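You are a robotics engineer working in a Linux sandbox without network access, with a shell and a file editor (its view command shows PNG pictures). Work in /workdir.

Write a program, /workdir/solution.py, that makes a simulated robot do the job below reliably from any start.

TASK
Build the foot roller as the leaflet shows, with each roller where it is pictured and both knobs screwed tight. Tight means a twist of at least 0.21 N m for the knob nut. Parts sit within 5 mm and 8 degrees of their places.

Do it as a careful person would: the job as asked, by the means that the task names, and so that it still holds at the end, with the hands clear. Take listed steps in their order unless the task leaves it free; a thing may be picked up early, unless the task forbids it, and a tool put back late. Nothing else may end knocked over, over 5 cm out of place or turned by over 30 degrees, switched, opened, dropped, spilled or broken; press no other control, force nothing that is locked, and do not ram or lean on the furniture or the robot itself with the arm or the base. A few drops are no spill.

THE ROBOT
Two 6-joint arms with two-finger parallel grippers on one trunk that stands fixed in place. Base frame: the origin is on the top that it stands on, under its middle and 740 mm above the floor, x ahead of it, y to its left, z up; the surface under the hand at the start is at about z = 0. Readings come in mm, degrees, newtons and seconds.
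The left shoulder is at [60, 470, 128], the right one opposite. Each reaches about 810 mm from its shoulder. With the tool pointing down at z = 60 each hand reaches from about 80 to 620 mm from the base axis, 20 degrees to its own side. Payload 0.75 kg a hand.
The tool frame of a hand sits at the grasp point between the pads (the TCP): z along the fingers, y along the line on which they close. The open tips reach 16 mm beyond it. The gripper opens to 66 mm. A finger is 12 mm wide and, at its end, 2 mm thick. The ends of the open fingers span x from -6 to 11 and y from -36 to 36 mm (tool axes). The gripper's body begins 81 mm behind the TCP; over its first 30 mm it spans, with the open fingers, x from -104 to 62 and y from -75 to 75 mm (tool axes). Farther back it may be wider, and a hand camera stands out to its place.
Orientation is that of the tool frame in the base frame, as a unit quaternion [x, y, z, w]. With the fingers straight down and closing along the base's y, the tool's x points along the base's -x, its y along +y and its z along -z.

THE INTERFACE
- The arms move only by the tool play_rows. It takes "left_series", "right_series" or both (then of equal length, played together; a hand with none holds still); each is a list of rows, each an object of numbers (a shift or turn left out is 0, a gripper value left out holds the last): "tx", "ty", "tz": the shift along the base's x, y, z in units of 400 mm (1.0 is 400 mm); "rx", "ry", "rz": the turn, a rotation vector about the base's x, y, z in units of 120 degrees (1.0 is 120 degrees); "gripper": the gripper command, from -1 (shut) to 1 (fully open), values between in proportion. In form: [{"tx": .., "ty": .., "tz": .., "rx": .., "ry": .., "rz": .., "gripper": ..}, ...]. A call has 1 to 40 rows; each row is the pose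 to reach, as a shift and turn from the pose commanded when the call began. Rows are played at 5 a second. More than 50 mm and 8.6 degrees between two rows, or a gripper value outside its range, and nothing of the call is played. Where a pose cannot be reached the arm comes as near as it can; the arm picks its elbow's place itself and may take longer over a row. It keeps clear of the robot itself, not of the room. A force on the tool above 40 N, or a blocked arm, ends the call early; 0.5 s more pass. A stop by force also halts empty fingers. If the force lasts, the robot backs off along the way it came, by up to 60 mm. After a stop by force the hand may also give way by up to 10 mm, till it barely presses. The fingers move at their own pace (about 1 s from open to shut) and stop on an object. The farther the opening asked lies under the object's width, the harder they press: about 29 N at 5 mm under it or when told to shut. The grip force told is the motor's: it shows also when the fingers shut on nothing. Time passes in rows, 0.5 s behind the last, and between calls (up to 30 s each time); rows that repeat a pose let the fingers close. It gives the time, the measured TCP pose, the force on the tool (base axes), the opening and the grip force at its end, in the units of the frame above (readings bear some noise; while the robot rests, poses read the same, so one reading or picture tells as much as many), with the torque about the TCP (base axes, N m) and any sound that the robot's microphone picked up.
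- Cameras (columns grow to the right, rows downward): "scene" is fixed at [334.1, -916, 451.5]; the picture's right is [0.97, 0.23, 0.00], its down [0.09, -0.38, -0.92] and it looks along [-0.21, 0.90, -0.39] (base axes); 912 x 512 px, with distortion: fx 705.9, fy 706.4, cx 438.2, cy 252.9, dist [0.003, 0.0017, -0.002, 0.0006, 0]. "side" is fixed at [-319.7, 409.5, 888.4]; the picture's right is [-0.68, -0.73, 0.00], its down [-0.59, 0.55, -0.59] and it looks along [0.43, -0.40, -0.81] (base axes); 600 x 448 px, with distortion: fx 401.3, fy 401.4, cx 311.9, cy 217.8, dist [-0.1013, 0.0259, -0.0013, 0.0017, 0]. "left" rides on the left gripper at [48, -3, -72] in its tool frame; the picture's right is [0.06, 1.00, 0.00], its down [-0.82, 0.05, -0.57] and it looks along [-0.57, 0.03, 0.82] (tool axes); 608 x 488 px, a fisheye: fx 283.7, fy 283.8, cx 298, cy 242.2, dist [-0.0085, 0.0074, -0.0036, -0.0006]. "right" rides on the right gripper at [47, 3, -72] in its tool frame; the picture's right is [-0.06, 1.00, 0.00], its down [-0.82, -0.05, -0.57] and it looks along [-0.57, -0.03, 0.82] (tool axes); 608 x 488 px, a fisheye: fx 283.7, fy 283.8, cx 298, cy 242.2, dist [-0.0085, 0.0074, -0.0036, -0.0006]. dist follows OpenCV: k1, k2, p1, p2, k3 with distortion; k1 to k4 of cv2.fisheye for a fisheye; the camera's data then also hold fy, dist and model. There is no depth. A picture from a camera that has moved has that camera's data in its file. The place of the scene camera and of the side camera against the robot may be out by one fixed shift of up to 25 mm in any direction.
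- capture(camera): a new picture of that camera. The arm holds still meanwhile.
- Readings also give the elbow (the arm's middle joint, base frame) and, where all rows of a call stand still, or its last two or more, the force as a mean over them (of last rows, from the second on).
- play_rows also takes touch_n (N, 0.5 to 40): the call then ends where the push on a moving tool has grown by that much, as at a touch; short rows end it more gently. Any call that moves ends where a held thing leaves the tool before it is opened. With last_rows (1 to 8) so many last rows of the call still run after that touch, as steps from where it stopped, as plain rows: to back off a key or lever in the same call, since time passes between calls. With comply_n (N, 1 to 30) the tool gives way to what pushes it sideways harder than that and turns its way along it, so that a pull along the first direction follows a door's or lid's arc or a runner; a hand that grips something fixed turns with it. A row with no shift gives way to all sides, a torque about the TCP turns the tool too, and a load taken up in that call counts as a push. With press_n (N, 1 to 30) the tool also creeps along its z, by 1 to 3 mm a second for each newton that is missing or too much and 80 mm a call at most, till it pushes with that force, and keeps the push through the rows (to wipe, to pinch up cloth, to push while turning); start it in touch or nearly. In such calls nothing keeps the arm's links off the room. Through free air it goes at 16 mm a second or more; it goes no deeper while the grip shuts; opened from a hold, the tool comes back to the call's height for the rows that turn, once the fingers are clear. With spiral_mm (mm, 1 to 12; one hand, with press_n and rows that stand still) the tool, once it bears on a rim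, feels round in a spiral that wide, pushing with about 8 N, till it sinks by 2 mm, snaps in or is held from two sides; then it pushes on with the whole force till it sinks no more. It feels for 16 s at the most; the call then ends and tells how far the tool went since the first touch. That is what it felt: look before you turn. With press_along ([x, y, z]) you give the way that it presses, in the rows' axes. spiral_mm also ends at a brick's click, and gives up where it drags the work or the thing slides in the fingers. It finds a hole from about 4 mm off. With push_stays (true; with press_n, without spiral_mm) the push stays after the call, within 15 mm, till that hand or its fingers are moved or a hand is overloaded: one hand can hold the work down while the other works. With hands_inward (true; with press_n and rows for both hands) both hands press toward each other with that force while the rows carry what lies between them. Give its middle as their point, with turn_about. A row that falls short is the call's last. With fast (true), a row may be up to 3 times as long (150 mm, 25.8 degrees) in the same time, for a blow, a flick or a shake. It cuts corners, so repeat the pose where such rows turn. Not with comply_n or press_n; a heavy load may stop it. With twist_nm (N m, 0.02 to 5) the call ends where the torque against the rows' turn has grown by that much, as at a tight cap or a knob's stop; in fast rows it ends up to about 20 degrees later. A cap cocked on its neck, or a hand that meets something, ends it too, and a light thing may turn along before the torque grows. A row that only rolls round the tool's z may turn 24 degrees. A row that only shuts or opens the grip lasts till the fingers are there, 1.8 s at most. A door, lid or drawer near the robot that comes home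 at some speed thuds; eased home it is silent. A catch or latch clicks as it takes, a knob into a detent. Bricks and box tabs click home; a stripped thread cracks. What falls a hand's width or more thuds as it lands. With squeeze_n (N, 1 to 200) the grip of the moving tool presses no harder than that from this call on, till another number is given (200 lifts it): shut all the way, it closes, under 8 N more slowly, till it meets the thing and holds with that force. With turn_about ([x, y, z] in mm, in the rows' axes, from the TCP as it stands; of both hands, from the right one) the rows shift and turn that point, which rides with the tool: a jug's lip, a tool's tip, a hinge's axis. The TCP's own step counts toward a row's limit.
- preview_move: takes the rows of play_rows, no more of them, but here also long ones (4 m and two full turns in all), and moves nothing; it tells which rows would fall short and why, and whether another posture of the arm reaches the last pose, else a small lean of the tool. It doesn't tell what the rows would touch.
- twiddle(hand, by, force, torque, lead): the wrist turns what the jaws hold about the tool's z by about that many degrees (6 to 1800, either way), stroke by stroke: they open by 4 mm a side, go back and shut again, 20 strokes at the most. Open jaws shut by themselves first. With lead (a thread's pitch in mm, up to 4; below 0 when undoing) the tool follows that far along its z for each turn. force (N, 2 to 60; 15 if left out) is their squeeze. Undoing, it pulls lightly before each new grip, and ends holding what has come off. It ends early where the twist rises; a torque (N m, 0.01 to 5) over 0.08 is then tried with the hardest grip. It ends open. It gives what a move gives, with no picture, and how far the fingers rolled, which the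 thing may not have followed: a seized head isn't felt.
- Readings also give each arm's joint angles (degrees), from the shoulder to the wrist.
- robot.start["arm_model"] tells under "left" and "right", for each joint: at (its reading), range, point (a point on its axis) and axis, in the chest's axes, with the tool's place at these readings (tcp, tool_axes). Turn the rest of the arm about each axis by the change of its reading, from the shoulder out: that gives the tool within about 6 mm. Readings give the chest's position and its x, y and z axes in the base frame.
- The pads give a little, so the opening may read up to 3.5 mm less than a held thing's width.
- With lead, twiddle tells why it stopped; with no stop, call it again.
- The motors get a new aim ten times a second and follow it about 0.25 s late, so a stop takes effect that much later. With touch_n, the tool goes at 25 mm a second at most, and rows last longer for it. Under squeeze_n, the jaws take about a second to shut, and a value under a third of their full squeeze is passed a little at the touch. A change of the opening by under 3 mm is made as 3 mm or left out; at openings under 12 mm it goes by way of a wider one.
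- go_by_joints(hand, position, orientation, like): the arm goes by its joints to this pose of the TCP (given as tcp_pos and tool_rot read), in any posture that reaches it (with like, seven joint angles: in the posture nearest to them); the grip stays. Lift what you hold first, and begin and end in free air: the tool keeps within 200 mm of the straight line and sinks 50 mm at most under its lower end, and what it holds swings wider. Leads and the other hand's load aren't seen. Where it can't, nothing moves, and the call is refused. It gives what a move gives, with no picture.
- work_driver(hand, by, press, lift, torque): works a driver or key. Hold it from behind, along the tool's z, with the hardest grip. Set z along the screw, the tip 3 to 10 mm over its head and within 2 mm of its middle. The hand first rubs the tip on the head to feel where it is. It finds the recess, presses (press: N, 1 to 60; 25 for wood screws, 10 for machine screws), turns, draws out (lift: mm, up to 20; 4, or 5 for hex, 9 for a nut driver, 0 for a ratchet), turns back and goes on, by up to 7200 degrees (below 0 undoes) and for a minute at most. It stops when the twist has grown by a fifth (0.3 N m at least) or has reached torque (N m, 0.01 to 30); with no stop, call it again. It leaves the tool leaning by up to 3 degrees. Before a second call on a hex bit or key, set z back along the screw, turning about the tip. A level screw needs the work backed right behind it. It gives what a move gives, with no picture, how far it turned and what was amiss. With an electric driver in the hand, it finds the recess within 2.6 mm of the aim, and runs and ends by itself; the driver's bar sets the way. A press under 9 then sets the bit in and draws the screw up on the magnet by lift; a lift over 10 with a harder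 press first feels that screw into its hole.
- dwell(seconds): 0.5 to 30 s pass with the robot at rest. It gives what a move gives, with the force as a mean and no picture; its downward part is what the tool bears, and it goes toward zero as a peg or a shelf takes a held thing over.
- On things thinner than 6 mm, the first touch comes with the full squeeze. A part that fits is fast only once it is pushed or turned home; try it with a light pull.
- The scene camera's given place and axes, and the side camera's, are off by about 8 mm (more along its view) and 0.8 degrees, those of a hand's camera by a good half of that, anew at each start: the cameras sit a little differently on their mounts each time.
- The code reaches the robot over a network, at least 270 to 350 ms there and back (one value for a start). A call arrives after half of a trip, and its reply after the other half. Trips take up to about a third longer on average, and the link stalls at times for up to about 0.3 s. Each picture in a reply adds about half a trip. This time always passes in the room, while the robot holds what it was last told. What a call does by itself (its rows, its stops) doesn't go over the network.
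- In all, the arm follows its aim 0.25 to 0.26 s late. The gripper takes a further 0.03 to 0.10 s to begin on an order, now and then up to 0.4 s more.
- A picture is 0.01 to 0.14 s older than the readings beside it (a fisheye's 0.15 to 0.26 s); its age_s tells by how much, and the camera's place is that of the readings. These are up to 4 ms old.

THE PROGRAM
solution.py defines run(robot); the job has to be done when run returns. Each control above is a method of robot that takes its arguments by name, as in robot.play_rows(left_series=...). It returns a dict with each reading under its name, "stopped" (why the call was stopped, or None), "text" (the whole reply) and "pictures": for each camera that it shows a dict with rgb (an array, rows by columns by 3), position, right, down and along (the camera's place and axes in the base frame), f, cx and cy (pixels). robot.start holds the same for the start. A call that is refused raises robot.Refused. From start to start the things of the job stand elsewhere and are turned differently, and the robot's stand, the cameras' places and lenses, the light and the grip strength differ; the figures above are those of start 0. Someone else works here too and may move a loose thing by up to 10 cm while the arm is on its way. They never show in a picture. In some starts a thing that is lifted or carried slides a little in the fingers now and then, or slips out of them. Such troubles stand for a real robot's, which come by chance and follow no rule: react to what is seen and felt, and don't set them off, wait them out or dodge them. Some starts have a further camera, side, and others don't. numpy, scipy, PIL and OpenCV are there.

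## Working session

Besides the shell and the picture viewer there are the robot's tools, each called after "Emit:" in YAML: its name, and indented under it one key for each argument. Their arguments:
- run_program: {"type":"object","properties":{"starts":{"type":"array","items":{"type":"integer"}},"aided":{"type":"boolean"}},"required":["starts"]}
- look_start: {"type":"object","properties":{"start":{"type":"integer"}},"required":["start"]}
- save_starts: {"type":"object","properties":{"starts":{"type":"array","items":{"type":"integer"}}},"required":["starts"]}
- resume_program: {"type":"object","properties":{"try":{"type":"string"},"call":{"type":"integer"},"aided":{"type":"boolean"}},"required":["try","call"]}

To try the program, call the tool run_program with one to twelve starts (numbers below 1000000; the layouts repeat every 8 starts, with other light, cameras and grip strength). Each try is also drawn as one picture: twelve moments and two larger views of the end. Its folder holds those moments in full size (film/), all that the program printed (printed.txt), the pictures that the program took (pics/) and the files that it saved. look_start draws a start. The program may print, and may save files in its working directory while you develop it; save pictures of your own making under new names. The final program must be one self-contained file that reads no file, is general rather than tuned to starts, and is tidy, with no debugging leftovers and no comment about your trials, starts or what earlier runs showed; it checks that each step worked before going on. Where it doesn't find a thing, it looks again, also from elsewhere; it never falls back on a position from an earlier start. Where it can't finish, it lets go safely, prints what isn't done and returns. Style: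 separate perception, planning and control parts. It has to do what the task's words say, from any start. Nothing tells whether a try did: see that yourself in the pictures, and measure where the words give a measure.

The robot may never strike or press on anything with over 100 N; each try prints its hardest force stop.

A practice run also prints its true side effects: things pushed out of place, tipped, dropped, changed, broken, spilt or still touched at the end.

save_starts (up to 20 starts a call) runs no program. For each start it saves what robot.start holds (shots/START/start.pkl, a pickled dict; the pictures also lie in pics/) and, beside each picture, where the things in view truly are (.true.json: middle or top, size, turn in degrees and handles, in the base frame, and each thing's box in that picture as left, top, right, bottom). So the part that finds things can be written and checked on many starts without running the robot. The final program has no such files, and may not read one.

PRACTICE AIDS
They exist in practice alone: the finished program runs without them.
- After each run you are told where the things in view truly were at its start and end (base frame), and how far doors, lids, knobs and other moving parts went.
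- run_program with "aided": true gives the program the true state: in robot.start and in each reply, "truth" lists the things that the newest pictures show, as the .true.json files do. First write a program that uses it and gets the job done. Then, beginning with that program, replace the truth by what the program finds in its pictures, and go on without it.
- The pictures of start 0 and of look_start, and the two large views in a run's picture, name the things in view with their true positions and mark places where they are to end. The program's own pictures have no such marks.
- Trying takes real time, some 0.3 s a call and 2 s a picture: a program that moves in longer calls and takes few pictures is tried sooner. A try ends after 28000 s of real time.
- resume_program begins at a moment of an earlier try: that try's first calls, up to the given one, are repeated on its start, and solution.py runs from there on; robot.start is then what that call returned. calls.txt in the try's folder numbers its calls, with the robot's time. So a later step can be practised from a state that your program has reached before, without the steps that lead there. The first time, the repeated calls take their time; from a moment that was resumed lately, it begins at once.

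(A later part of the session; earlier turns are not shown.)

Emit:
run_program:
  starts: [41203,304,305,306,308,309,310,311,312,313,314,317]
  aided: true

```text
start 41203: the program ran to its end; ended at 1511 s after 721 calls; force stops 0; side effects: none; picture: runs/039_start41203/film.png
truly, at the start (base frame, mm): roller frame middle [158.0, 7.0, 82.0], turned -111.0 degrees; axle middle [365.0, 258.0, 73.0], turned -120.0 degrees; axle middle [342.0, 218.0, 73.0], turned -120.0 degrees; axle middle [319.0, 178.0, 73.0], turned -120.0 degrees; ribbed roller middle [58.0, 176.0, 14.0], turned -101.0 degrees; knobbed roller middle [26.0, -177.0, 14.0], turned -77.0 degrees; knobbed roller middle [104.0, -277.0, 14.0], turned -89.0 degrees; ribbed roller middle [84.0, 286.0, 14.0], turned -92.0 degrees; ribbed roller middle [232.0, 171.0, 14.0], turned -84.0 degrees; knobbed roller middle [93.0, -185.0, 14.0], turned -115.0 degrees; knobbed roller middle [166.0, -213.0, 14.0], turned -90.0 degrees; ribbed roller middle [146.0, 269.0, 14.0], turned -122.0 degrees; long roller middle [221.0, 367.0, 27.0], turned -57.0 degrees; long roller middle [71.0, -347.0, 27.0], turned -86.0 degrees; top cheek middle [263.0, -290.0, 10.0], turned -97.0 degrees; knob nut middle [52.0, 96.0, 13.0], turned -72.0 degrees
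truly, at the end (base frame, mm): roller frame middle [158.0, 7.0, 82.0], turned -112.0 degrees; axle middle [147.0, -45.0, 73.0], turned -140.0 degrees; axle middle [167.0, 3.0, 73.0], turned -144.0 degrees; axle middle [186.0, 52.0, 73.0], turned -158.0 degrees; ribbed roller middle [186.0, 52.0, 88.0], turned -121.0 degrees; knobbed roller middle [147.0, -45.0, 34.0], turned -84.0 degrees; knobbed roller middle [186.0, 51.0, 115.0], turned -1.0 degrees; ribbed roller middle [147.0, -45.0, 115.0], turned 137.0 degrees; ribbed roller middle [147.0, -44.0, 61.0], turned -127.0 degrees; knobbed roller middle [186.0, 52.0, 61.0], turned -103.0 degrees; knobbed roller middle [148.0, -45.0, 88.0], turned -82.0 degrees; ribbed roller middle [186.0, 52.0, 34.0], turned 175.0 degrees; long roller middle [167.0, 3.0, 47.0], turned -129.0 degrees; long roller middle [167.0, 3.0, 101.0], turned 168.0 degrees; top cheek middle [158.0, 7.0, 141.0], turned -112.0 degrees; knob nut middle [189.0, 99.0, 164.0], turned -36.0 degrees
The foot roller is built and both knobs are tight.

start 304: the program ran to its end; ended at 1762 s after 818 calls; force stops 0; side effects: none; picture: runs/039_start304/film.png
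truly, at the start (base frame, mm): roller frame middle [173.0, -23.0, 82.0], turned -96.0 degrees; axle middle [246.0, 236.0, 73.0], turned -93.0 degrees; axle middle [243.0, 190.0, 73.0], turned -93.0 degrees; axle middle [241.0, 144.0, 73.0], turned -93.0 degrees; ribbed roller middle [10.0, 141.0, 14.0], turned -88.0 degrees; knobbed roller middle [-3.0, -111.0, 14.0], turned -110.0 degrees; knobbed roller middle [82.0, -229.0, 14.0], turned -119.0 degrees; ribbed roller middle [102.0, 240.0, 14.0], turned -54.0 degrees; ribbed roller middle [170.0, 184.0, 14.0], turned -79.0 degrees; knobbed roller middle [92.0, -164.0, 14.0], turned -81.0 degrees; knobbed roller middle [166.0, -262.0, 14.0], turned -77.0 degrees; ribbed roller middle [164.0, 285.0, 14.0], turned -89.0 degrees; long roller middle [43.0, 339.0, 27.0], turned -101.0 degrees; long roller middle [114.0, -348.0, 27.0], turned -71.0 degrees; top cheek middle [232.0, -293.0, 10.0], turned -92.0 degrees; knob nut middle [85.0, 124.0, 13.0], turned -99.0 degrees
truly, at the end (base frame, mm): roller frame middle [169.0, -58.0, 82.0], turned -94.0 degrees; axle middle [181.0, -7.0, 73.0], turned -109.0 degrees; axle middle [178.0, -58.0, 73.0], turned -89.0 degrees; axle middle [175.0, -110.0, 73.0], turned -91.0 degrees; ribbed roller middle [174.0, -110.0, 61.0], turned -136.0 degrees; knobbed roller middle [181.0, -6.0, 61.0], turned -153.0 degrees; knobbed roller middle [174.0, -111.0, 34.0], turned -109.0 degrees; ribbed roller middle [174.0, -111.0, 115.0], turned -60.0 degrees; ribbed roller middle [181.0, -6.0, 88.0], turned -95.0 degrees; knobbed roller middle [182.0, -6.0, 115.0], turned -69.0 degrees; knobbed roller middle [174.0, -111.0, 88.0], turned -35.0 degrees; ribbed roller middle [181.0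, -6.0, 34.0], turned -107.0 degrees; long roller middle [178.0, -58.0, 101.0], turned 76.0 degrees; long roller middle [178.0, -59.0, 47.0], turned -32.0 degrees; top cheek middle [170.0, -58.0, 141.0], turned -94.0 degrees; knob nut middle [169.0, 40.0, 164.0], turned -77.0 degrees
The foot roller is built and both knobs are tight.

start 305: the program ran to its end; ended at 1826 s after 855 calls; force stops 0; side effects: none; picture: runs/039_start305/film.png
truly, at the start (base frame, mm): roller frame middle [189.0, 16.0, 82.0], turned -87.0 degrees; axle middle [238.0, 339.0, 73.0], turned -98.0 degrees; axle middle [232.0, 294.0, 73.0], turned -98.0 degrees; axle middle [226.0, 248.0, 73.0], turned -98.0 degrees; ribbed roller middle [78.0, 128.0, 14.0], turned -73.0 degrees; knobbed roller middle [-2.0, -149.0, 14.0], turned -118.0 degrees; knobbed roller middle [35.0, -233.0, 14.0], turned -58.0 degrees; ribbed roller middle [-8.0, 230.0, 14.0], turned -88.0 degrees; ribbed roller middle [262.0, 82.0, 14.0], turned -77.0 degrees; knobbed roller middle [94.0, -118.0, 14.0], turned -103.0 degrees; knobbed roller middle [145.0, -241.0, 14.0], turned -78.0 degrees; ribbed roller middle [75.0, 195.0, 14.0], turned -129.0 degrees; long roller middle [140.0, 319.0, 27.0], turned -57.0 degrees; long roller middle [169.0, -348.0, 27.0], turned -63.0 degrees; top cheek middle [273.0, -295.0, 10.0], turned -109.0 degrees; knob nut middle [113.0, -35.0, 13.0], turned -118.0 degrees
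truly, at the end (base frame, mm): roller frame middle [187.0, -4.0, 82.0], turned -113.0 degrees; axle middle [196.0, -8.0, 73.0], turned -159.0 degrees; axle middle [216.0, 40.0, 73.0], turned -142.0 degrees; axle middle [175.0, -56.0, 73.0], turned -110.0 degrees; ribbed roller middle [176.0, -56.0, 61.0], turned -112.0 degrees; knobbed roller middle [216.0, 39.0, 115.0], turned -171.0 degrees; knobbed roller middle [176.0, -56.0, 34.0], turned -67.0 degrees; ribbed roller middle [216.0, 39.0, 88.0], turned -96.0 degrees; ribbed roller middle [175.0, -56.0, 115.0], turned -24.0 degrees; knobbed roller middle [216.0, 40.0, 61.0], turned -141.0 degrees; knobbed roller middle [175.0, -56.0, 88.0], turned -83.0 degrees; ribbed roller middle [216.0, 40.0, 34.0], turned -162.0 degrees; long roller middle [196.0, -7.0, 101.0], turned -96.0 degrees; long roller middle [195.0, -7.0, 47.0], turned -56.0 degrees; top cheek middle [188.0, -4.0, 141.0], turned -113.0 degrees; knob nut middle [144.0, -91.0, 163.0], turned -163.0 degrees
top cheek: the top cheek has been moved
The foot roller is built and both knobs are tight.

start 306: the program ran to its end; ended at 1756 s after 826 calls; force stops 0; side effects: none; picture: runs/039_start306/film.png
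truly, at the start (base frame, mm): roller frame middle [165.0, -18.0, 82.0], turned 97.0 degrees; axle middle [71.0, -320.0, 73.0], turned 92.0 degrees; axle middle [70.0, -274.0, 73.0], turned 92.0 degrees; axle middle [69.0, -228.0, 73.0], turned 92.0 degrees; ribbed roller middle [256.0, -167.0, 14.0], turned 70.0 degrees; knobbed roller middle [289.0, 87.0, 14.0], turned 93.0 degrees; knobbed roller middle [223.0, 136.0, 14.0], turned 97.0 degrees; ribbed roller middle [270.0, -236.0, 14.0], turned 69.0 degrees; ribbed roller middle [3.0, -165.0, 14.0], turned 82.0 degrees; knobbed roller middle [145.0, 189.0, 14.0], turned 95.0 degrees; knobbed roller middle [171.0, 262.0, 14.0], turned 99.0 degrees; ribbed roller middle [181.0, -266.0, 14.0], turned 110.0 degrees; long roller middle [150.0, -343.0, 27.0], turned 81.0 degrees; long roller middle [176.0, 360.0, 27.0], turned 108.0 degrees; top cheek middle [52.0, 199.0, 10.0], turned 102.0 degrees; knob nut middle [243.0, -98.0, 13.0], turned 113.0 degrees
truly, at the end (base frame, mm): roller frame middle [172.0, -10.0, 82.0], turned 65.0 degrees; axle middle [186.0, 41.0, 73.0], turned 62.0 degrees; axle middle [164.0, -6.0, 73.0], turned 49.0 degrees; axle middle [142.0, -53.0, 73.0], turned 96.0 degrees; ribbed roller middle [142.0, -53.0, 88.0], turned 61.0 degrees; knobbed roller middle [186.0, 41.0, 88.0], turned 65.0 degrees; knobbed roller middle [142.0, -53.0, 61.0], turned 54.0 degrees; ribbed roller middle [186.0, 41.0, 115.0], turned 91.0 degrees; ribbed roller middle [142.0, -53.0, 34.0], turned 47.0 degrees; knobbed roller middle [186.0, 41.0, 34.0], turned 59.0 degrees; knobbed roller middle [142.0, -53.0, 115.0], turned 56.0 degrees; ribbed roller middle [186.0, 41.0, 61.0], turned 102.0 degrees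; long roller middle [164.0, -6.0, 47.0], turned 111.0 degrees; long roller middle [164.0, -6.0, 101.0], turned 67.0 degrees; top cheek middle [172.0, -10.0, 141.0], turned 65.0 degrees; knob nut middle [136.0, -100.0, 164.0], turned -55.0 degrees
The foot roller is built and both knobs are tight.

start 308: the program ran to its end; ended at 1738 s after 815 calls; force stops 0; side effects: none; picture: runs/039_start308/film.png
truly, at the start (base frame, mm): roller frame middle [188.0, 21.0, 82.0], turned -86.0 degrees; axle middle [363.0, 259.0, 73.0], turned -126.0 degrees; axle middle [337.0, 222.0, 73.0], turned -126.0 degrees; axle middle [310.0, 184.0, 73.0], turned -126.0 degrees; ribbed roller middle [26.0, 184.0, 14.0], turned -68.0 degrees; knobbed roller middle [87.0, -109.0, 14.0], turned -105.0 degrees; knobbed roller middle [63.0, -186.0, 14.0], turned -123.0 degrees; ribbed roller middle [30.0, 258.0, 14.0], turned -78.0 degrees; ribbed roller middle [295.0, 55.0, 14.0], turned -59.0 degrees; knobbed roller middle [151.0, -177.0, 14.0], turned -102.0 degrees; knobbed roller middle [157.0, -253.0, 14.0], turned -69.0 degrees; ribbed roller middle [214.0, 207.0, 14.0], turned -103.0 degrees; long roller middle [157.0, 360.0, 27.0], turned -119.0 degrees; long roller middle [149.0, -368.0, 27.0], turned -104.0 degrees; top cheek middle [231.0, -260.0, 10.0], turned -94.0 degrees; knob nut middle [73.0, 116.0, 13.0], turned -59.0 degrees
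truly, at the end (base frame, mm): roller frame middle [181.0, 50.0, 82.0], turned -86.0 degrees; axle middle [194.0, -2.0, 73.0], turned -129.0 degrees; axle middle [190.0, 50.0, 73.0], turned -131.0 degrees; axle middle [187.0, 102.0, 73.0], turned -134.0 degrees; ribbed roller middle [193.0, -2.0, 61.0], turned -67.0 degrees; knobbed roller middle [186.0, 103.0, 61.0], turned -99.0 degrees; knobbed roller middle [187.0, 103.0, 115.0], turned -147.0 degrees; ribbed roller middle [186.0, 103.0, 88.0], turned -58.0 degrees; ribbed roller middle [194.0, -1.0, 115.0], turned -34.0 degrees; knobbed roller middle [193.0, -1.0, 34.0], turned -87.0 degrees; knobbed roller middle [194.0, -2.0, 88.0], turned -34.0 degrees; ribbed roller middle [187.0, 103.0, 34.0], turned -142.0 degrees; long roller middle [190.0, 50.0, 47.0], turned -176.0 degrees; long roller middle [190.0, 50.0, 101.0], turned 124.0 degrees; top cheek middle [181.0, 49.0, 141.0], turned -86.0 degrees; knob nut middle [169.0, 146.0, 164.0], turned -112.0 degrees
ribbed roller of step 3: the ribbed roller slipped out of the fingers
The foot roller is built and both knobs are tight.

start 309: the program ran to its end; ended at 2022 s after 907 calls; force stops 0; side effects: none; picture: runs/039_start309/film.png
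truly, at the start (base frame, mm): roller frame middle [170.0, -9.0, 82.0], turned 100.0 degrees; axle middle [-20.0, -223.0, 73.0], turned 78.0 degrees; axle middle [-11.0, -178.0, 73.0], turned 78.0 degrees; axle middle [-1.0, -133.0, 73.0], turned 78.0 degrees; ribbed roller middle [252.0, -128.0, 14.0], turned 68.0 degrees; knobbed roller middle [235.0, 187.0, 14.0], turned 76.0 degrees; knobbed roller middle [331.0, 193.0, 14.0], turned 122.0 degrees; ribbed roller middle [204.0, -226.0, 14.0], turned 104.0 degrees; ribbed roller middle [69.0, -107.0, 14.0], turned 71.0 degrees; knobbed roller middle [152.0, 159.0, 14.0], turned 90.0 degrees; knobbed roller middle [139.0, 232.0, 14.0], turned 114.0 degrees; ribbed roller middle [81.0, -271.0, 14.0], turned 94.0 degrees; long roller middle [261.0, -329.0, 27.0], turned 60.0 degrees; long roller middle [236.0, 313.0, 27.0], turned 62.0 degrees; top cheek middle [-2.0, 230.0, 10.0], turned 75.0 degrees; knob nut middle [282.0, -63.0, 13.0], turned 129.0 degrees
truly, at the end (base frame, mm): roller frame middle [153.0, -14.0, 82.0], turned 82.0 degrees; axle middle [151.0, 39.0, 73.0], turned 32.0 degrees; axle middle [144.0, -13.0, 73.0], turned 35.0 degrees; axle middle [137.0, -65.0, 73.0], turned -53.0 degrees; ribbed roller middle [151.0, 39.0, 115.0], turned 44.0 degrees; knobbed roller middle [152.0, 39.0, 88.0], turned 40.0 degrees; knobbed roller middle [137.0, -64.0, 115.0], turned 69.0 degrees; ribbed roller middle [151.0, 39.0, 61.0], turned 120.0 degrees; ribbed roller middle [137.0, -64.0, 88.0], turned 92.0 degrees; knobbed roller middle [137.0, -64.0, 61.0], turned 63.0 degrees; knobbed roller middle [151.0, 39.0, 34.0], turned 87.0 degrees; ribbed roller middle [137.0, -64.0, 34.0], turned 68.0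 degrees; long roller middle [145.0, -13.0, 47.0], turned 123.0 degrees; long roller middle [145.0, -13.0, 101.0], turned 5.0 degrees; top cheek middle [153.0, -15.0, 141.0], turned 82.0 degrees; knob nut middle [172.0, 81.0, 163.0], turned 75.0 degrees
left knob nut: the knob nut is not where it was
right knob nut: the knob nut is not where it was
The foot roller is built and both knobs are tight.

start 310: the program ran to its end; ended at 1635 s after 764 calls; force stops 0; side effects: none; picture: runs/039_start310/film.png
truly, at the start (base frame, mm): roller frame middle [183.0, 72.0, 82.0], turned -91.0 degrees; axle middle [267.0, 389.0, 73.0], turned -91.0 degrees; axle middle [266.0, 343.0, 73.0], turned -91.0 degrees; axle middle [266.0, 297.0, 73.0], turned -91.0 degrees; ribbed roller middle [-22.0, 168.0, 14.0], turned -113.0 degrees; knobbed roller middle [100.0, 23.0, 14.0], turned -58.0 degrees; knobbed roller middle [91.0, -107.0, 14.0], turned -122.0 degrees; ribbed roller middle [76.0, 345.0, 14.0], turned -110.0 degrees; ribbed roller middle [163.0, 231.0, 14.0], turned -107.0 degrees; knobbed roller middle [175.0, -93.0, 14.0], turned -83.0 degrees; knobbed roller middle [166.0, -174.0, 14.0], turned -103.0 degrees; ribbed roller middle [185.0, 296.0, 14.0], turned -68.0 degrees; long roller middle [234.0, 458.0, 27.0], turned -113.0 degrees; long roller middle [58.0, -243.0, 27.0], turned -70.0 degrees; top cheek middle [262.0, -185.0, 10.0], turned -86.0 degrees; knob nut middle [58.0, 155.0, 13.0], turned -108.0 degrees
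truly, at the end (base frame, mm): roller frame middle [171.0, 45.0, 82.0], turned -125.0 degrees; axle middle [179.0, 40.0, 73.0], turned -170.0 degrees; axle middle [208.0, 83.0, 73.0], turned -154.0 degrees; axle middle [149.0, -3.0, 73.0], turned -124.0 degrees; ribbed roller middle [209.0, 83.0, 88.0], turned -133.0 degrees; knobbed roller middle [149.0, -2.0, 34.0], turned -2.0 degrees; knobbed roller middle [209.0, 83.0, 61.0], turned -130.0 degrees; ribbed roller middle [149.0, -2.0, 115.0], turned -23.0 degrees; ribbed roller middle [209.0, 82.0, 34.0], turned 142.0 degrees; knobbed roller middle [149.0, -3.0, 88.0], turned -104.0 degrees; knobbed roller middle [208.0, 83.0, 115.0], turned -136.0 degrees; ribbed roller middle [149.0, -3.0, 61.0], turned -116.0 degrees; long roller middle [179.0, 40.0, 47.0], turned 136.0 degrees; long roller middle [178.0, 40.0, 101.0], turned -119.0 degrees; top cheek middle [171.0, 46.0, 141.0], turned -125.0 degrees; knob nut middle [222.0, 128.0, 164.0], turned -89.0 degrees
The foot roller is built and both knobs are tight.

start 311: the program ran to its end; ended at 1758 s after 843 calls; force stops 0; side effects: none; picture: runs/039_start311/film.png
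truly, at the start (base frame, mm): roller frame middle [194.0, 5.0, 82.0], turned -92.0 degrees; axle middle [286.0, 194.0, 73.0], turned -89.0 degrees; axle middle [287.0, 148.0, 73.0], turned -89.0 degrees; axle middle [288.0, 102.0, 73.0], turned -89.0 degrees; ribbed roller middle [34.0, 199.0, 14.0], turned -93.0 degrees; knobbed roller middle [50.0, -114.0, 14.0], turned -53.0 degrees; knobbed roller middle [51.0, -253.0, 14.0], turned -112.0 degrees; ribbed roller middle [64.0, 278.0, 14.0], turned -74.0 degrees; ribbed roller middle [112.0, 155.0, 14.0], turned -79.0 degrees; knobbed roller middle [289.0, -62.0, 14.0], turned -72.0 degrees; knobbed roller middle [158.0, -214.0, 14.0], turned -70.0 degrees; ribbed roller middle [177.0, 229.0, 14.0], turned -107.0 degrees; long roller middle [250.0, 354.0, 27.0], turned -93.0 degrees; long roller middle [70.0, -322.0, 27.0], turned -64.0 degrees; top cheek middle [248.0, -280.0, 10.0], turned -94.0 degrees; knob nut middle [27.0, 93.0, 13.0], turned -84.0 degrees
truly, at the end (base frame, mm): roller frame middle [203.0, 35.0, 82.0], turned -96.0 degrees; axle middle [217.0, 86.0, 73.0], turned -110.0 degrees; axle middle [212.0, 34.0, 73.0], turned -96.0 degrees; axle middle [207.0, -18.0, 73.0], turned -96.0 degrees; ribbed roller middle [217.0, 86.0, 88.0], turned -97.0 degrees; knobbed roller middle [217.0, 86.0, 61.0], turned -47.0 degrees; knobbed roller middle [218.0, 86.0, 115.0], turned -149.0 degrees; ribbed roller middle [207.0, -18.0, 115.0], turned -169.0 degrees; ribbed roller middle [207.0, -18.0, 61.0], turned -79.0 degrees; knobbed roller middle [207.0, -18.0, 34.0], turned -76.0 degrees; knobbed roller middle [207.0, -18.0, 88.0], turned -63.0 degrees; ribbed roller middle [217.0, 86.0, 34.0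], turned -144.0 degrees; long roller middle [212.0, 33.0, 47.0], turned -139.0 degrees; long roller middle [212.0, 33.0, 101.0], turned 157.0 degrees; top cheek middle [203.0, 34.0, 141.0], turned -96.0 degrees; knob nut middle [207.0, 132.0, 164.0], turned -76.0 degrees
The foot roller is built and both knobs are tight.

start 312: the program ran to its end; ended at 1755 s after 823 calls; force stops 0; side effects: none; picture: runs/039_start312/film.png
truly, at the start (base frame, mm): roller frame middle [173.0, -23.0, 82.0], turned -96.0 degrees; axle middle [246.0, 236.0, 73.0], turned -93.0 degrees; axle middle [243.0, 190.0, 73.0], turned -93.0 degrees; axle middle [241.0, 144.0, 73.0], turned -93.0 degrees; ribbed roller middle [10.0, 141.0, 14.0], turned -88.0 degrees; knobbed roller middle [-3.0, -111.0, 14.0], turned -110.0 degrees; knobbed roller middle [82.0, -229.0, 14.0], turned -119.0 degrees; ribbed roller middle [102.0, 240.0, 14.0], turned -54.0 degrees; ribbed roller middle [170.0, 184.0, 14.0], turned -79.0 degrees; knobbed roller middle [92.0, -164.0, 14.0], turned -81.0 degrees; knobbed roller middle [166.0, -262.0, 14.0], turned -77.0 degrees; ribbed roller middle [164.0, 285.0, 14.0], turned -89.0 degrees; long roller middle [43.0, 339.0, 27.0], turned -101.0 degrees; long roller middle [114.0, -348.0, 27.0], turned -71.0 degrees; top cheek middle [232.0, -293.0, 10.0], turned -92.0 degrees; knob nut middle [85.0, 124.0, 13.0], turned -99.0 degrees
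truly, at the end (base frame, mm): roller frame middle [175.0, -52.0, 82.0], turned -94.0 degrees; axle middle [188.0, 0.0, 73.0], turned -107.0 degrees; axle middle [184.0, -52.0, 73.0], turned -92.0 degrees; axle middle [180.0, -104.0, 73.0], turned -91.0 degrees; ribbed roller middle [181.0, -104.0, 61.0], turned -139.0 degrees; knobbed roller middle [180.0, -104.0, 88.0], turned -158.0 degrees; knobbed roller middle [188.0, 0.0, 115.0], turned -138.0 degrees; ribbed roller middle [180.0, -104.0, 115.0], turned -73.0 degrees; ribbed roller middle [187.0, 0.0, 88.0], turned -96.0 degrees; knobbed roller middle [180.0, -104.0, 34.0], turned -50.0 degrees; knobbed roller middle [187.0, 0.0, 61.0], turned -21.0 degrees; ribbed roller middle [188.0, 0.0, 34.0], turned -109.0 degrees; long roller middle [184.0, -52.0, 101.0], turned 115.0 degrees; long roller middle [183.0, -52.0, 47.0], turned 149.0 degrees; top cheek middle [175.0, -52.0, 141.0], turned -94.0 degrees; knob nut middle [176.0, 46.0, 164.0], turned -120.0 degrees
right knob nut: the right knob nut has shifted in the fingers
The foot roller is built and both knobs are tight.

start 313: the program ran to its end; ended at 2301 s after 1060 calls; force stops 0; side effects: none; picture: runs/039_start313/film.png
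truly, at the start (base frame, mm): roller frame middle [189.0, 16.0, 82.0], turned -87.0 degrees; axle middle [237.0, 339.0, 73.0], turned -98.0 degrees; axle middle [231.0, 294.0, 73.0], turned -98.0 degrees; axle middle [225.0, 248.0, 73.0], turned -98.0 degrees; ribbed roller middle [78.0, 128.0, 14.0], turned -73.0 degrees; knobbed roller middle [-2.0, -149.0, 14.0], turned -118.0 degrees; knobbed roller middle [35.0, -233.0, 14.0], turned -58.0 degrees; ribbed roller middle [-8.0, 230.0, 14.0], turned -88.0 degrees; ribbed roller middle [262.0, 82.0, 14.0], turned -77.0 degrees; knobbed roller middle [94.0, -118.0, 14.0], turned -103.0 degrees; knobbed roller middle [145.0, -241.0, 14.0], turned -78.0 degrees; ribbed roller middle [75.0, 195.0, 14.0], turned -129.0 degrees; long roller middle [140.0, 319.0, 27.0], turned -57.0 degrees; long roller middle [169.0, -348.0, 27.0], turned -63.0 degrees; top cheek middle [273.0, -295.0, 10.0], turned -109.0 degrees; knob nut middle [113.0, -35.0, 13.0], turned -118.0 degrees
truly, at the end (base frame, mm): roller frame middle [197.0, -4.0, 82.0], turned -60.0 degrees; axle middle [179.0, 46.0, 73.0], turned -178.0 degrees; axle middle [205.0, 1.0, 73.0], turned -133.0 degrees; axle middle [231.0, -45.0, 73.0], turned -59.0 degrees; ribbed roller middle [231.0, -44.0, 61.0], turned -94.0 degrees; knobbed roller middle [230.0, -44.0, 34.0], turned -101.0 degrees; knobbed roller middle [179.0, 46.0, 61.0], turned -46.0 degrees; ribbed roller middle [179.0, 46.0, 88.0], turned -42.0 degrees; ribbed roller middle [230.0, -44.0, 115.0], turned 7.0 degrees; knobbed roller middle [230.0, -44.0, 88.0], turned -73.0 degrees; knobbed roller middle [179.0, 46.0, 115.0], turned -61.0 degrees; ribbed roller middle [179.0, 46.0,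 34.0], turned -111.0 degrees; long roller middle [204.0, 1.0, 47.0], turned -45.0 degrees; long roller middle [204.0, 1.0, 101.0], turned -18.0 degrees; top cheek middle [197.0, -4.0, 141.0], turned -60.0 degrees; knob nut middle [240.0, -91.0, 163.0], turned 168.0 degrees
middle axle: the axle slipped out of the fingers
left axle: no axle can be fetched
left axle: no axle can be fetched
left axle: the axle is not where it was
The foot roller is built and both knobs are tight.

start 314: the program ran to its end; ended at 1788 s after 865 calls; force stops 0; side effects: none; picture: runs/039_start314/film.png
truly, at the start (base frame, mm): roller frame middle [165.0, -18.0, 82.0], turned 97.0 degrees; axle middle [71.0, -320.0, 73.0], turned 92.0 degrees; axle middle [70.0, -274.0, 73.0], turned 92.0 degrees; axle middle [69.0, -228.0, 73.0], turned 92.0 degrees; ribbed roller middle [256.0, -167.0, 14.0], turned 70.0 degrees; knobbed roller middle [289.0, 87.0, 14.0], turned 93.0 degrees; knobbed roller middle [223.0, 136.0, 14.0], turned 97.0 degrees; ribbed roller middle [270.0, -236.0, 14.0], turned 69.0 degrees; ribbed roller middle [3.0, -165.0, 14.0], turned 82.0 degrees; knobbed roller middle [145.0, 189.0, 14.0], turned 95.0 degrees; knobbed roller middle [171.0, 262.0, 14.0], turned 99.0 degrees; ribbed roller middle [181.0, -266.0, 14.0], turned 110.0 degrees; long roller middle [150.0, -343.0, 27.0], turned 81.0 degrees; long roller middle [176.0, 360.0, 27.0], turned 108.0 degrees; top cheek middle [52.0, 199.0, 10.0], turned 102.0 degrees; knob nut middle [243.0, -98.0, 13.0], turned 113.0 degrees
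truly, at the end (base frame, mm): roller frame middle [161.0, -19.0, 82.0], turned 65.0 degrees; axle middle [175.0, 32.0, 73.0], turned 62.0 degrees; axle middle [153.0, -15.0, 73.0], turned 59.0 degrees; axle middle [131.0, -62.0, 73.0], turned 92.0 degrees; ribbed roller middle [132.0, -63.0, 88.0], turned 75.0 degrees; knobbed roller middle [131.0, -62.0, 61.0], turned 50.0 degrees; knobbed roller middle [131.0, -63.0, 115.0], turned 38.0 degrees; ribbed roller middle [176.0, 32.0, 61.0], turned 80.0 degrees; ribbed roller middle [131.0, -63.0, 34.0], turned 44.0 degrees; knobbed roller middle [176.0, 32.0, 34.0], turned 57.0 degrees; knobbed roller middle [176.0, 32.0, 88.0], turned 36.0 degrees; ribbed roller middle [176.0, 32.0, 115.0], turned 104.0 degrees; long roller middle [153.0, -15.0, 47.0], turned 113.0 degrees; long roller middle [154.0, -15.0, 101.0], turned 52.0 degrees; top cheek middle [162.0, -19.0, 141.0], turned 65.0 degrees; knob nut middle [126.0, -109.0, 164.0], turned 84.0 degrees
right axle: the knob nut is not where it was
The foot roller is built and both knobs are tight.

start 317: the program ran to its end; ended at 1610 s after 756 calls; force stops 0; side effects: none; picture: runs/039_start317/film.png
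truly, at the start (base frame, mm): roller frame middle [170.0, -9.0, 82.0], turned 100.0 degrees; axle middle [-20.0, -223.0, 73.0], turned 78.0 degrees; axle middle [-11.0, -178.0, 73.0], turned 78.0 degrees; axle middle [-1.0, -133.0, 73.0], turned 78.0 degrees; ribbed roller middle [252.0, -128.0, 14.0], turned 68.0 degrees; knobbed roller middle [235.0, 187.0, 14.0], turned 76.0 degrees; knobbed roller middle [331.0, 193.0, 14.0], turned 122.0 degrees; ribbed roller middle [204.0, -226.0, 14.0], turned 104.0 degrees; ribbed roller middle [69.0, -107.0, 14.0], turned 71.0 degrees; knobbed roller middle [152.0, 159.0, 14.0], turned 90.0 degrees; knobbed roller middle [139.0, 232.0, 14.0], turned 114.0 degrees; ribbed roller middle [81.0, -271.0, 14.0], turned 94.0 degrees; long roller middle [261.0, -329.0, 27.0], turned 60.0 degrees; long roller middle [236.0, 313.0, 27.0], turned 62.0 degrees; top cheek middle [-2.0, 230.0, 10.0], turned 75.0 degrees; knob nut middle [282.0, -63.0, 13.0], turned 129.0 degrees
truly, at the end (base frame, mm): roller frame middle [184.0, -40.0, 82.0], turned 100.0 degrees; axle middle [167.0, 10.0, 73.0], turned 54.0 degrees; axle middle [175.0, -41.0, 73.0], turned 54.0 degrees; axle middle [184.0, -93.0, 73.0], turned -36.0 degrees; ribbed roller middle [167.0, 10.0, 115.0], turned -11.0 degrees; knobbed roller middle [184.0, -93.0, 115.0], turned 42.0 degrees; knobbed roller middle [184.0, -93.0, 61.0], turned 103.0 degrees; ribbed roller middle [167.0, 10.0, 61.0], turned 131.0 degrees; ribbed roller middle [184.0, -93.0, 88.0], turned 109.0 degrees; knobbed roller middle [167.0, 11.0, 88.0], turned 54.0 degrees; knobbed roller middle [167.0, 10.0, 34.0], turned 106.0 degrees; ribbed roller middle [184.0, -93.0, 34.0], turned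 85.0 degrees; long roller middle [176.0, -41.0, 47.0], turned 115.0 degrees; long roller middle [175.0, -42.0, 101.0], turned 16.0 degrees; top cheek middle [184.0, -39.0, 141.0], turned 100.0 degrees; knob nut middle [206.0, -134.0, 164.0], turned 163.0 degrees
The foot roller is built and both knobs are tight.
```

```bash
cd /workdir/dev; for r in ../runs/039_*; do echo "== $(basename $r)"; awk '/MAKE_ROOM/{f=1} f{print} /MADE_ROOM|TROUBLE/{f=0}' $r/out.txt | cut -c1-165; done | head -330
```

```text
== 039_start304
#229 497s  MAKE_ROOM [172.2 -22.5   0.4 -96.7   0.0]
#229 497s  DRAG left 3.5 [177.5  74.3  48.4  83.3 125.0] [ 22.7  18.5   0.0 -13.7   0.0]
#232 511s    track frame ok 0.70/284 [171.9 -22.8   0.4 -96.7   0.0] d [-0.3 -0.4  0.0] err[-1.1  0.2 -0.1] ttilt 0 tyaw -96
#235 523s    settle True 1 [ 0.5 -0.0  0.4] [-0.3 -0.1  0.8] F [-0.5  0.5  1.1]
#237 528s    grip 11.1 33.0
#238 534s    move miss [ 0.4  0.5 -0.6 -0.1 -0.3 -0.2] F [-1.6  4.0  0.3] foot  
#243 550s    track frame ok 0.70/260 [ 186.7  -47.5    0.4 -110.6    0.0] d [-0.9  0.1  0.0] err[-1.3 -0.5 -0.1] ttilt 0 tyaw -110
#243 550s  MADE_ROOM True [ 23.1  17.4   0.0 -13.9   0.0]
#648 1386s  MAKE_ROOM [ 188.6  -47.2    0.4 -110.4    0.0]
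#648 1386s  DRAG left 5.9 [216.5  45.5  48.4  69.6 125.0] [ 19.8 -18.9   0.0  13.7   0.0]
#651 1399s    track frame ok 0.65/529 [ 186.8  -45.0    0.4 -110.1    0.0] d [-1.8  2.2  0.0] err[-1.2 -0.0 -0.1] ttilt 0 tyaw -109
#655 1418s    grip 11.1 33.0
#656 1424s    move miss [ 2.6 -0.1  0.7  0.1  0.1  0.1] F [ 3.5 -3.1 -2.9] foot  
#659 1432s  MADE_ROOM True [ 18.4 -21.2   0.0  14.0   0.0]
== 039_start305
#201 446s  MAKE_ROOM [191.7  18.5   0.8 -87.0   0.0]
#201 446s  DRAG left 5.1 [180.5 114.8  48.8  93.0 125.0] [41.5 10.7  0.0 -7.9  0.0]
#203 454s    track frame ok 0.66/303 [191.3  18.5   0.8 -87.2   0.0] d [-0.4 -0.1  0.0] err[2.3 2.5 0.3] ttilt 0 tyaw -87
#206 468s    settle True 1 [ 0.4 -0.6  0.6] [-0.4 -0.2 -0.1] F [ 1.9 -2.4 -0.3]
#208 473s    grip 11.3 28.9
#209 479s    move miss [ 0.1  0.1  0.7  0.3 -0.0  0.1] F [-2.3  3.4  1.1] foot  
#214 493s    track frame ok 0.66/222 [202.9 -21.4   0.8 -96.0   0.0] d [-1.0  1.0  0.0] err[2.9 2.6 0.3] ttilt 0 tyaw -96
#214 493s  MADE_ROOM True [40.5  9.1  0.0 -9.1  0.0]
#692 1483s  MAKE_ROOM [203.1 -20.4   0.8 -95.9   0.0]
#692 1483s  DRAG right 4.1 [ 187.0 -116.0   48.8 -135.9  125.0] [-19.8 -18.9   0.0 -13.7   0.0]
#694 1489s    track frame ok 0.64/344 [203.5 -21.3   0.8 -96.5   0.0] d [ 0.4 -0.9  0.0] err[2.5 2.7 0.3] ttilt 0 tyaw -97
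#698 1503s    grip 11.3 28.9
#699 1509s    move miss [ 1.9 -1.5 -1.8 -0.4 -0.0 -0.1] F [ 1.3 -4.2  1.0] foot  
#704 1521s    track frame ok 0.66/208 [ 190.5   -1.7    0.8 -111.6    0.0] d [ 3.5 -2.2  0.0] err[2.5 3.3 0.3] ttilt 0 tyaw -112
#704 1521s  MADE_ROOM True [-17.4 -14.5   0.0 -15.7   0.0]
== 039_start306
#313 658s  MAKE_ROOM [171.5 -17.1   0.2  97.2   0.0]
#313 658s  DRAG left 5.0 [165.4  79.6  48.2  77.2 125.0] [-19.8 -18.9   0.0 -13.7   0.0]
#316 673s    track frame ok 0.68/487 [172.1 -17.3   0.2  96.7   0.0] d [ 0.6 -0.2  0.0] err[ 7.1  0.7 -0.3] ttilt 0 tyaw 97
#320 684s    settle True 2 [-1.4  0.9 -0.0] [ 0.6 -0.3 -0.1] F [ 0.7 -0.5  1.7]
#322 690s    grip 11.2 20.7
#323 696s    move miss [-0.0  1.2 -0.1  0.1  0.1 -0.1] F [-3.1  3.0  1.3] foot  
#328 711s    track frame ok 0.66/467 [189.8 -32.6   0.2  80.5   0.0] d [-3.3  2.2  0.0] err[ 6.8  0.4 -0.3] ttilt 0 tyaw 80
#328 711s  MADE_ROOM True [-17.7 -16.2   0.0 -16.7   0.0]
#658 1397s  MAKE_ROOM [188.2 -34.5   0.2  80.1   0.0]
#658 1397s  DRAG right 6.8 [ 177.5 -130.8   48.2  -59.9  125.0] [ 22.7  18.5   0.0 -13.7   0.0]
#661 1410s    track frame ok 0.65/478 [188.8 -34.0   0.2  80.2   0.0] d [0.6 0.5 0.0] err[ 4.8  1.0 -0.3] ttilt 0 tyaw 80
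#665 1426s    grip 11.5 20.9
#666 1431s    move miss [ 1.3  0.8 -0.5 -0.2  0.0  0.2] F [ 3.7  0.5 -1.4] foot  
#671 1446s    track frame ok 0.67/469 [176.2  -8.4   0.2  65.9   0.0] d [1.8 0.1 0.0] err[ 5.2  0.6 -0.3] ttilt 0 tyaw 66
#671 1446s  MADE_ROOM True [ 23.7  16.3   0.0 -14.1   0.0]
== 039_start308
#317 680s  MAKE_ROOM [184.3  22.1  -0.2 -86.4   0.0]
#317 680s  DRAG right 4.1 [184.2 -74.8  47.8 -86.4 125.0] [-22.7  18.5   0.0  13.7   0.0]
#320 694s    track frame ok 0.66/457 [183.6  23.4  -0.2 -86.3   0.0] d [-0.7  1.3  0.0] err[-4.4  2.4 -0.7] ttilt 0 tyaw -86
#324 711s    grip 10.7 32.0
#325 717s    move miss [-0.5  0.4  1.2  0.4  0.2  0.2] F [-2.3 -4.3  2.6] foot  
#330 731s    track frame ok 0.67/400 [198.2  43.7  -0.2 -70.9   0.0] d [-2.5 -3.5  0.0] err[-3.8  2.7 -0.7] ttilt 0 tyaw -71
#330 731s  MADE_ROOM True [-20.7  15.2   0.0  15.6   0.0]
#658 1403s  MAKE_ROOM [198.4  45.5  -0.2 -69.9   0.0]
#658 1403s  DRAG right 5.2 [226.0 -47.4  47.8 -69.9 125.0] [-19.8 -18.9   0.0 -13.7   0.0]
#660 1410s    track frame ok 0.64/296 [197.4  45.2  -0.2 -70.1   0.0] d [-1.1 -0.3  0.0] err[-4.6  2.2 -0.7] ttilt 0 tyaw -70
#664 1427s    grip 10.7 31.7
#665 1433s    move miss [ 2.8  0.1 -0.7  0.0  0.0 -0.7] F [ 2.5  1.8 -1.5] foot  
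#671 1450s    track frame ok 0.64/177 [176.9  53.0  -0.2 -84.7   0.0] d [ 4.0 -4.5  0.0] err[-5.1  2.0 -0.7] ttilt 0 tyaw -86
#671 1450s  MADE_ROOM True [-14.4 -17.6   0.0 -14.8   0.0]
== 039_start309
#435 898s  MAKE_ROOM [169.8  -6.4   2.2  99.9   0.0]
#435 898s  DRAG left 6.6 [159.2  89.9  50.2  79.9 125.0] [-19.8 -18.9   0.0 -13.7   0.0]
#438 914s    track frame ok 0.68/488 [170.9  -5.8   2.2  99.8   0.0] d [1.1 0.6 0.0] err[0.9 3.2 1.7] ttilt 0 tyaw 100
#441 924s    settle True 1 [1.5 0.6 1.0] [-0.2 -0.1  0.6] F [0.0 0.6 0.6]
#443 930s    grip 11.2 33.4
#444 936s    move miss [-1.7  0.4 -0.8  0.3 -0.3 -0.1] F [-2.4  1.3 -1.1] foot  
#449 947s    track frame ok 0.66/477 [187.3 -21.7   2.2  83.3   0.0] d [-5.6  0.4  0.0] err[1.3 3.3 1.7] ttilt 0 tyaw 83
#449 947s  MADE_ROOM True [-18.1 -14.6   0.0 -16.6   0.0]
#480 1016s  MAKE_ROOM [187.1 -20.0   2.2  83.0   0.0]
#480 1016s  DRAG right 7.1 [ 181.4 -116.7   50.2  -57.0  125.0] [ 22.7  18.5   0.0 -13.7   0.0]
#483 1033s    track frame ok 0.65/280 [187.4 -22.4   2.2  83.0   0.0] d [ 0.3 -2.3  0.0] err[1.4 2.6 1.7] ttilt 0 tyaw 83
#489 1048s    settle True 3 [ 1.2 -0.9 -0.3] [-0.0 -0.2 -0.8] F [ 0.0 -0.5  1.4]
#490 1049s    grip 11.0 32.9
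#491 1055s    move miss [-1.8 -1.0 -1.0 -0.2 -0.2  0.1] F [ 1.6 -0.6 -0.8] foot  
#496 1067s    track frame ok 0.63/218 [173.1  -0.6   2.2  68.2   0.0] d [ 1.4 -3.0  0.0] err[0.1 2.4 1.7] ttilt 0 tyaw 68
#496 1067s  MADE_ROOM True [ 17.6  16.3   0.0 -14.8   0.0]
#556 1242s  MAKE_ROOM [173.1  -0.6   2.2  68.2   0.0]
#556 1242s  DRAG left 3.8 [214.7  87.0  50.2  48.2 125.0] [-22.7  18.5   0.0  13.7   0.0]
#558 1264s    track frame ok 0.63/637 [173.2   0.1   2.2  67.4   0.0] d [0.0 0.7 0.0] err[0.2 3.1 1.7] ttilt 0 tyaw 68
#563 1283s    grip 11.2 33.5
#564 1289s    move miss [ 2.7  0.5 -0.6  0.0  0.2 -0.1] F [ 3.5 -0.2 -1.5] foot  
#569 1303s    track frame ok 0.61/559 [152.2 -12.3   2.2  81.9   0.0] d [4.9 1.4 0.0] err[1.2 2.7 1.7] ttilt 0 tyaw 82
#569 1303s  MADE_ROOM True [-18.6  15.1   0.0  13.7   0.0]
== 039_start310
#340 727s  MAKE_ROOM [186.5  69.9   0.7 -90.5   0.0]
#340 727s  DRAG right 4.5 [ 179.7  -26.7   48.7 -110.5  125.0] [  5.3 -21.9   0.0 -15.8   0.0]
#342 732s    track frame ok 0.65/563 [187.0  70.1   0.7 -90.5   0.0] d [0.4 0.2 0.0] err[ 4.0 -1.9  0.2] ttilt 0 tyaw -91
#348 754s    settle True 2 [-0.5 -0.5  0.1] [-0.0 -0.1 -0.3] F [ 0.0 -1.4  1.3]
#349 756s    grip 10.5 33.0
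#350 762s    move miss [ 2.4 -1.5 -0.4 -0.1  0.5 -0.2] F [ 2.2 -3.8  1.7] foot  
#355 776s    track frame ok 0.62/510 [ 165.4   60.6    0.7 -107.0    0.0] d [ 0.3 -4.3  0.0] err[ 4.4 -1.4  0.2] ttilt 0 tyaw -107
#355 776s  MADE_ROOM True [  9.5 -21.1   0.0 -16.5   0.0]
#452 989s  MAKE_ROOM [ 166.1   62.8    0.7 -106.7    0.0]
#452 989s  DRAG left 3.6 [188.1 157.2  48.7  73.3 125.0] [ 22.7  18.5   0.0 -13.7   0.0]
#455 1002s    track frame ok 0.65/292 [ 165.8   60.3    0.7 -106.8    0.0] d [-0.3 -2.5  0.0] err[ 4.8 -2.7  0.2] ttilt 0 tyaw -107
#460 1021s    settle True 1 [ 0.0  0.7 -0.1] [-0.1  0.1  0.5] F [-1.3  0.3  0.6]
#461 1023s    grip 10.9 32.7
#462 1029s    move miss [-0.0  0.8  1.0 -0.0  0.3  0.1] F [-2.2  3.6  0.9] foot  
#467 1043s    track frame ok 0.60/345 [ 178.0   41.4    0.7 -122.8    0.0] d [1.0 8.2 0.0] err[ 5.0 -2.6  0.2] ttilt 0 tyaw -123
#467 1043s  MADE_ROOM True [ 17.1  17.5   0.0 -16.1   0.0]
== 039_start311
#269 545s  MAKE_ROOM [200.8   4.4   1.3 -91.9   0.0]
#269 545s  DRAG right 5.9 [ 191.6  -92.1   49.3 -131.9  125.0] [-19.8 -18.9   0.0 -13.7   0.0]
#272 557s    track frame ok 0.70/284 [201.2   4.9   1.3 -92.1   0.0] d [0.4 0.5 0.0] err[ 7.2 -0.1  0.8] ttilt 0 tyaw -92
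#275 567s    settle True 1 [ 0.0 -0.5 -0.4] [-0.0  0.3  0.6] F [0.1 0.4 0.6]
#277 573s    grip 11.3 29.1
#278 578s    move miss [ 0.9 -1.4 -1.1 -0.1  0.4 -0.3] F [ 0.1 -3.4 -0.7] foot  
#283 590s    track frame ok 0.69/221 [ 186.2   22.1    1.3 -107.5    0.0] d [ 3.2 -3.3  0.0] err[ 6.2 -0.9  0.8] ttilt 0 tyaw -108
#283 590s  MADE_ROOM True [-17.3 -15.2   0.0 -15.6   0.0]
#678 1416s  MAKE_ROOM [ 186.0   17.8    1.3 -108.1    0.0]
#678 1416s  DRAG right 7.4 [ 150.1  -72.2   49.3 -148.1  125.0] [-22.7  18.5   0.0  13.7   0.0]
#680 1423s    track frame ok 0.65/321 [ 186.8   18.2    1.3 -108.8    0.0] d [0.9 0.4 0.0] err[ 6.8 -0.8  0.8] ttilt 0 tyaw -109
#684 1437s    grip 11.3 29.1
#685 1442s    move miss [-1.7  0.5 -0.2 -0.3  0.3 -0.1] F [-2.1  2.8 -3.0] foot  
#690 1454s    track frame ok 0.67/190 [210.2  33.1   1.3 -95.7   0.0] d [-1.5 -0.6  0.0] err[7.2 0.1 0.8] ttilt 0 tyaw -95
#690 1454s  MADE_ROOM True [-22.1  18.2   0.0  12.4   0.0]
== 039_start312
#196 429s  MAKE_ROOM [171.4 -22.4   0.5 -96.8   0.0]
#196 429s  DRAG left 5.6 [176.8  74.3  48.5 123.2 125.0] [ 19.8 -18.9   0.0  13.7   0.0]
#199 443s    track frame ok 0.63/487 [171.1 -22.4   0.5 -96.8   0.0] d [-0.3 -0.0  0.0] err[-1.9  0.6  0.0] ttilt 0 tyaw -96
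#203 455s    settle True 2 [0.1 0.0 0.3] [0.7 0.1 0.4] F [-0.1  1.3  2.3]
#205 460s    settle True 1 [ 0.1 -0.4  0.9] [-0.7 -0.1  0.2] F [-1.2  2.5  0.4]
#206 462s    grip 11.2 32.8
#207 468s    move miss [ 0.8  0.7 -1.3  0.4  0.2  0.0] F [ 0.7  3.3 -0.1] foot  
#212 480s    track frame ok 0.62/462 [153.7 -39.1   0.5 -81.3   0.0] d [3.7 0.8 0.0] err[-2.3  0.9  0.0] ttilt 0 tyaw -81
#212 480s  MADE_ROOM True [ 18.6 -15.6   0.0  15.5   0.0]
#465 1006s  MAKE_ROOM [154.0 -39.0   0.5 -81.3   0.0]
#465 1006s  DRAG left 4.9 [133.3  55.7  48.5 138.7 125.0] [ 22.7  18.5   0.0 -13.7   0.0]
#468 1021s    track frame ok 0.60/283 [152.6 -38.2   0.5 -81.6   0.0] d [-1.4  0.8  0.0] err[-3.4  0.8  0.0] ttilt 0 tyaw -81
#472 1034s    settle True 1 [-0.4  1.2 -0.4] [ 0.6 -0.1  0.4] F [-0.2  2.4  1.6]
#473 1036s    grip 11.5 33.1
#474 1042s    move miss [-0.4  0.6  0.4  0.2  0.2 -0.3] F [-0.6 -0.9 -3.0] foot  
#479 1056s    track frame ok 0.55/230 [173.5 -55.9   0.5 -94.8   0.0] d [-0.7  2.0  0.0] err[-3.5  1.1  0.0] ttilt 0 tyaw -94
#479 1056s  MADE_ROOM True [ 19.7  16.8   0.0 -13.5   0.0]
== 039_start313
#175 414s  MAKE_ROOM [191.9  19.3   1.0 -86.9   0.0]
#175 414s  DRAG none
#175 414s  MADE_ROOM False [ 0.0 -0.0  0.0  0.0  0.0]
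#212 503s  MAKE_ROOM [191.9  19.3   1.0 -86.9   0.0]
#212 503s  DRAG none
#212 503s  MADE_ROOM False [ 0.0 -0.0  0.0  0.0  0.0]
#440 1014s  MAKE_ROOM [191.7  19.1   0.5 -87.0   0.0]
#440 1014s  DRAG left 7.1 [180.7 115.3  48.5 133.0 125.0] [ 39.8 -10.8   0.0   7.9   0.0]
#443 1028s    track frame ok 0.68/288 [190.6  19.0   0.5 -87.4   0.0] d [-1.1 -0.0  0.0] err[ 1.6  3.0 -0.0] ttilt 0 tyaw -87
#447 1042s    grip 11.3 27.0
#448 1047s    move miss [ 1.2  1.8 -0.7  0.1 -0.0 -0.1] F [ 0.3  3.2 -0.2] foot  
#453 1060s    track frame ok 0.66/253 [187.9 -17.9   0.5 -76.3   0.0] d [6.2 3.3 0.0] err[ 0.9  3.1 -0.0] ttilt 0 tyaw -76
#453 1060s  MADE_ROOM True [36.7 -5.8  0.0 10.7  0.0]
#892 1954s  MAKE_ROOM [188.9 -18.5   0.5 -75.7   0.0]
#892 1954s  DRAG right 6.5 [ 206.8 -113.8   48.5  -75.7  125.0] [-22.7  18.5   0.0  13.7   0.0]
#894 1961s    track frame ok 0.66/316 [188.5 -20.3   0.5 -76.2   0.0] d [-0.4 -1.8  0.0] err[ 2.5  2.7 -0.0] ttilt 0 tyaw -76
#898 1979s    grip 10.5 27.0
#899 1984s    move miss [-0.3 -2.0  0.5 -0.2  0.1 -0.1] F [-3.3 -4.2  2.4] foot  
#905 2002s    track frame ok 0.60/319 [199.9  -0.0   0.5 -60.8   0.0] d [-1.1 -6.2  0.0] err[ 2.9  3.0 -0.0] ttilt 0 tyaw -61
#905 2002s  MADE_ROOM True [-15.2  15.2   0.0  14.9   0.0]
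== 039_start314
#535 1091s  MAKE_ROOM [171.7 -17.2   1.0  97.0   0.0]
#535 1091s  DRAG right 5.8 [ 189.5 -112.5   49.0  -63.0  125.0] [ 22.7  18.5   0.0 -13.7   0.0]
#537 1097s    track frame ok 0.64/484 [172.2 -17.4   1.0  97.1   0.0] d [ 0.5 -0.1  0.0] err[6.2 0.6 0.5] ttilt 0 tyaw 97
#541 1111s    grip 11.0 33.0
#542 1117s    move miss [ 0.7 -0.5 -0.7 -0.3  0.1  0.1] F [ 3.0  1.6 -3.1] foot  
#547 1132s    track frame ok 0.64/435 [154.7   1.2   1.0  82.2   0.0] d [ 3.7 -1.6  0.0] err[6.7 1.2 0.5] ttilt 0 tyaw 82
#547 1132s  MADE_ROOM True [ 20.4  14.6   0.0 -14.8   0.0]
#712 1475s  MAKE_ROOM [153.8   0.3   1.0  83.0   0.0]
#712 1475s  DRAG left 7.4 [171.7  95.5  49.0  63.0 125.0] [-19.8 -18.9   0.0 -13.7   0.0]
#714 1481s    track frame ok 0.68/362 [154.4   1.0   1.0  82.4   0.0] d [0.6 0.7 0.0] err[6.4 2.0 0.5] ttilt 0 tyaw 83
#718 1495s    grip 11.4 32.8
#719 1501s    move miss [-0.1  1.1  0.1  0.1  0.2 -0.0] F [-2.8  3.6  1.6] foot  
#724 1512s    track frame ok 0.70/265 [167.4 -17.8   1.0  65.9   0.0] d [-3.2  3.3  0.0] err[7.4 2.2 0.5] ttilt 0 tyaw 66
#724 1512s  MADE_ROOM True [-16.3 -15.7   0.0 -17.1   0.0]
== 039_start317
#347 736s  MAKE_ROOM [170.2  -6.8   1.7  99.8   0.0]
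#347 736s  DRAG left 6.5 [159.7  89.6  49.7  59.8 125.0] [-22.7  18.5   0.0  13.7   0.0]
#349 742s    track frame ok 0.70/545 [170.7  -6.6   1.7  99.9   0.0] d [0.5 0.1 0.0] err[0.7 2.4 1.2] ttilt 0 tyaw 100
#353 755s    grip 10.8 29.1
#354 761s    move miss [ 0.3  0.9 -1.0  0.2  0.1 -0.0] F [ 2.2 -1.2 -2.3] foot  
#359 773s    track frame ok 0.67/492 [162.5 -28.5   1.7 115.8   0.0] d [6.2 3.6 0.0] err[1.5 2.5 1.2] ttilt 0 tyaw 116
#359 773s  MADE_ROOM True [-20.2  11.2   0.0  16.0   0.0]
#446 970s  MAKE_ROOM [162.6 -27.7   1.7 115.8   0.0]
#446 970s  DRAG left 4.1 [125.9  62.0  49.7  75.8 125.0] [-19.8 -18.9   0.0 -13.7   0.0]
#448 976s    track frame ok 0.67/503 [163.2 -28.6   1.7 115.8   0.0] d [ 0.6 -0.8  0.0] err[2.2 2.4 1.2] ttilt 0 tyaw 116
#452 993s    grip 11.2 28.9
#453 999s    move miss [-1.2  0.5 -0.6  0.3  0.1 -0.7] F [-4.1  2.1 -0.1] foot  
#456 1006s  MADE_ROOM True [-20.8 -19.0   0.0 -13.7   0.0]
== 039_start41203
```

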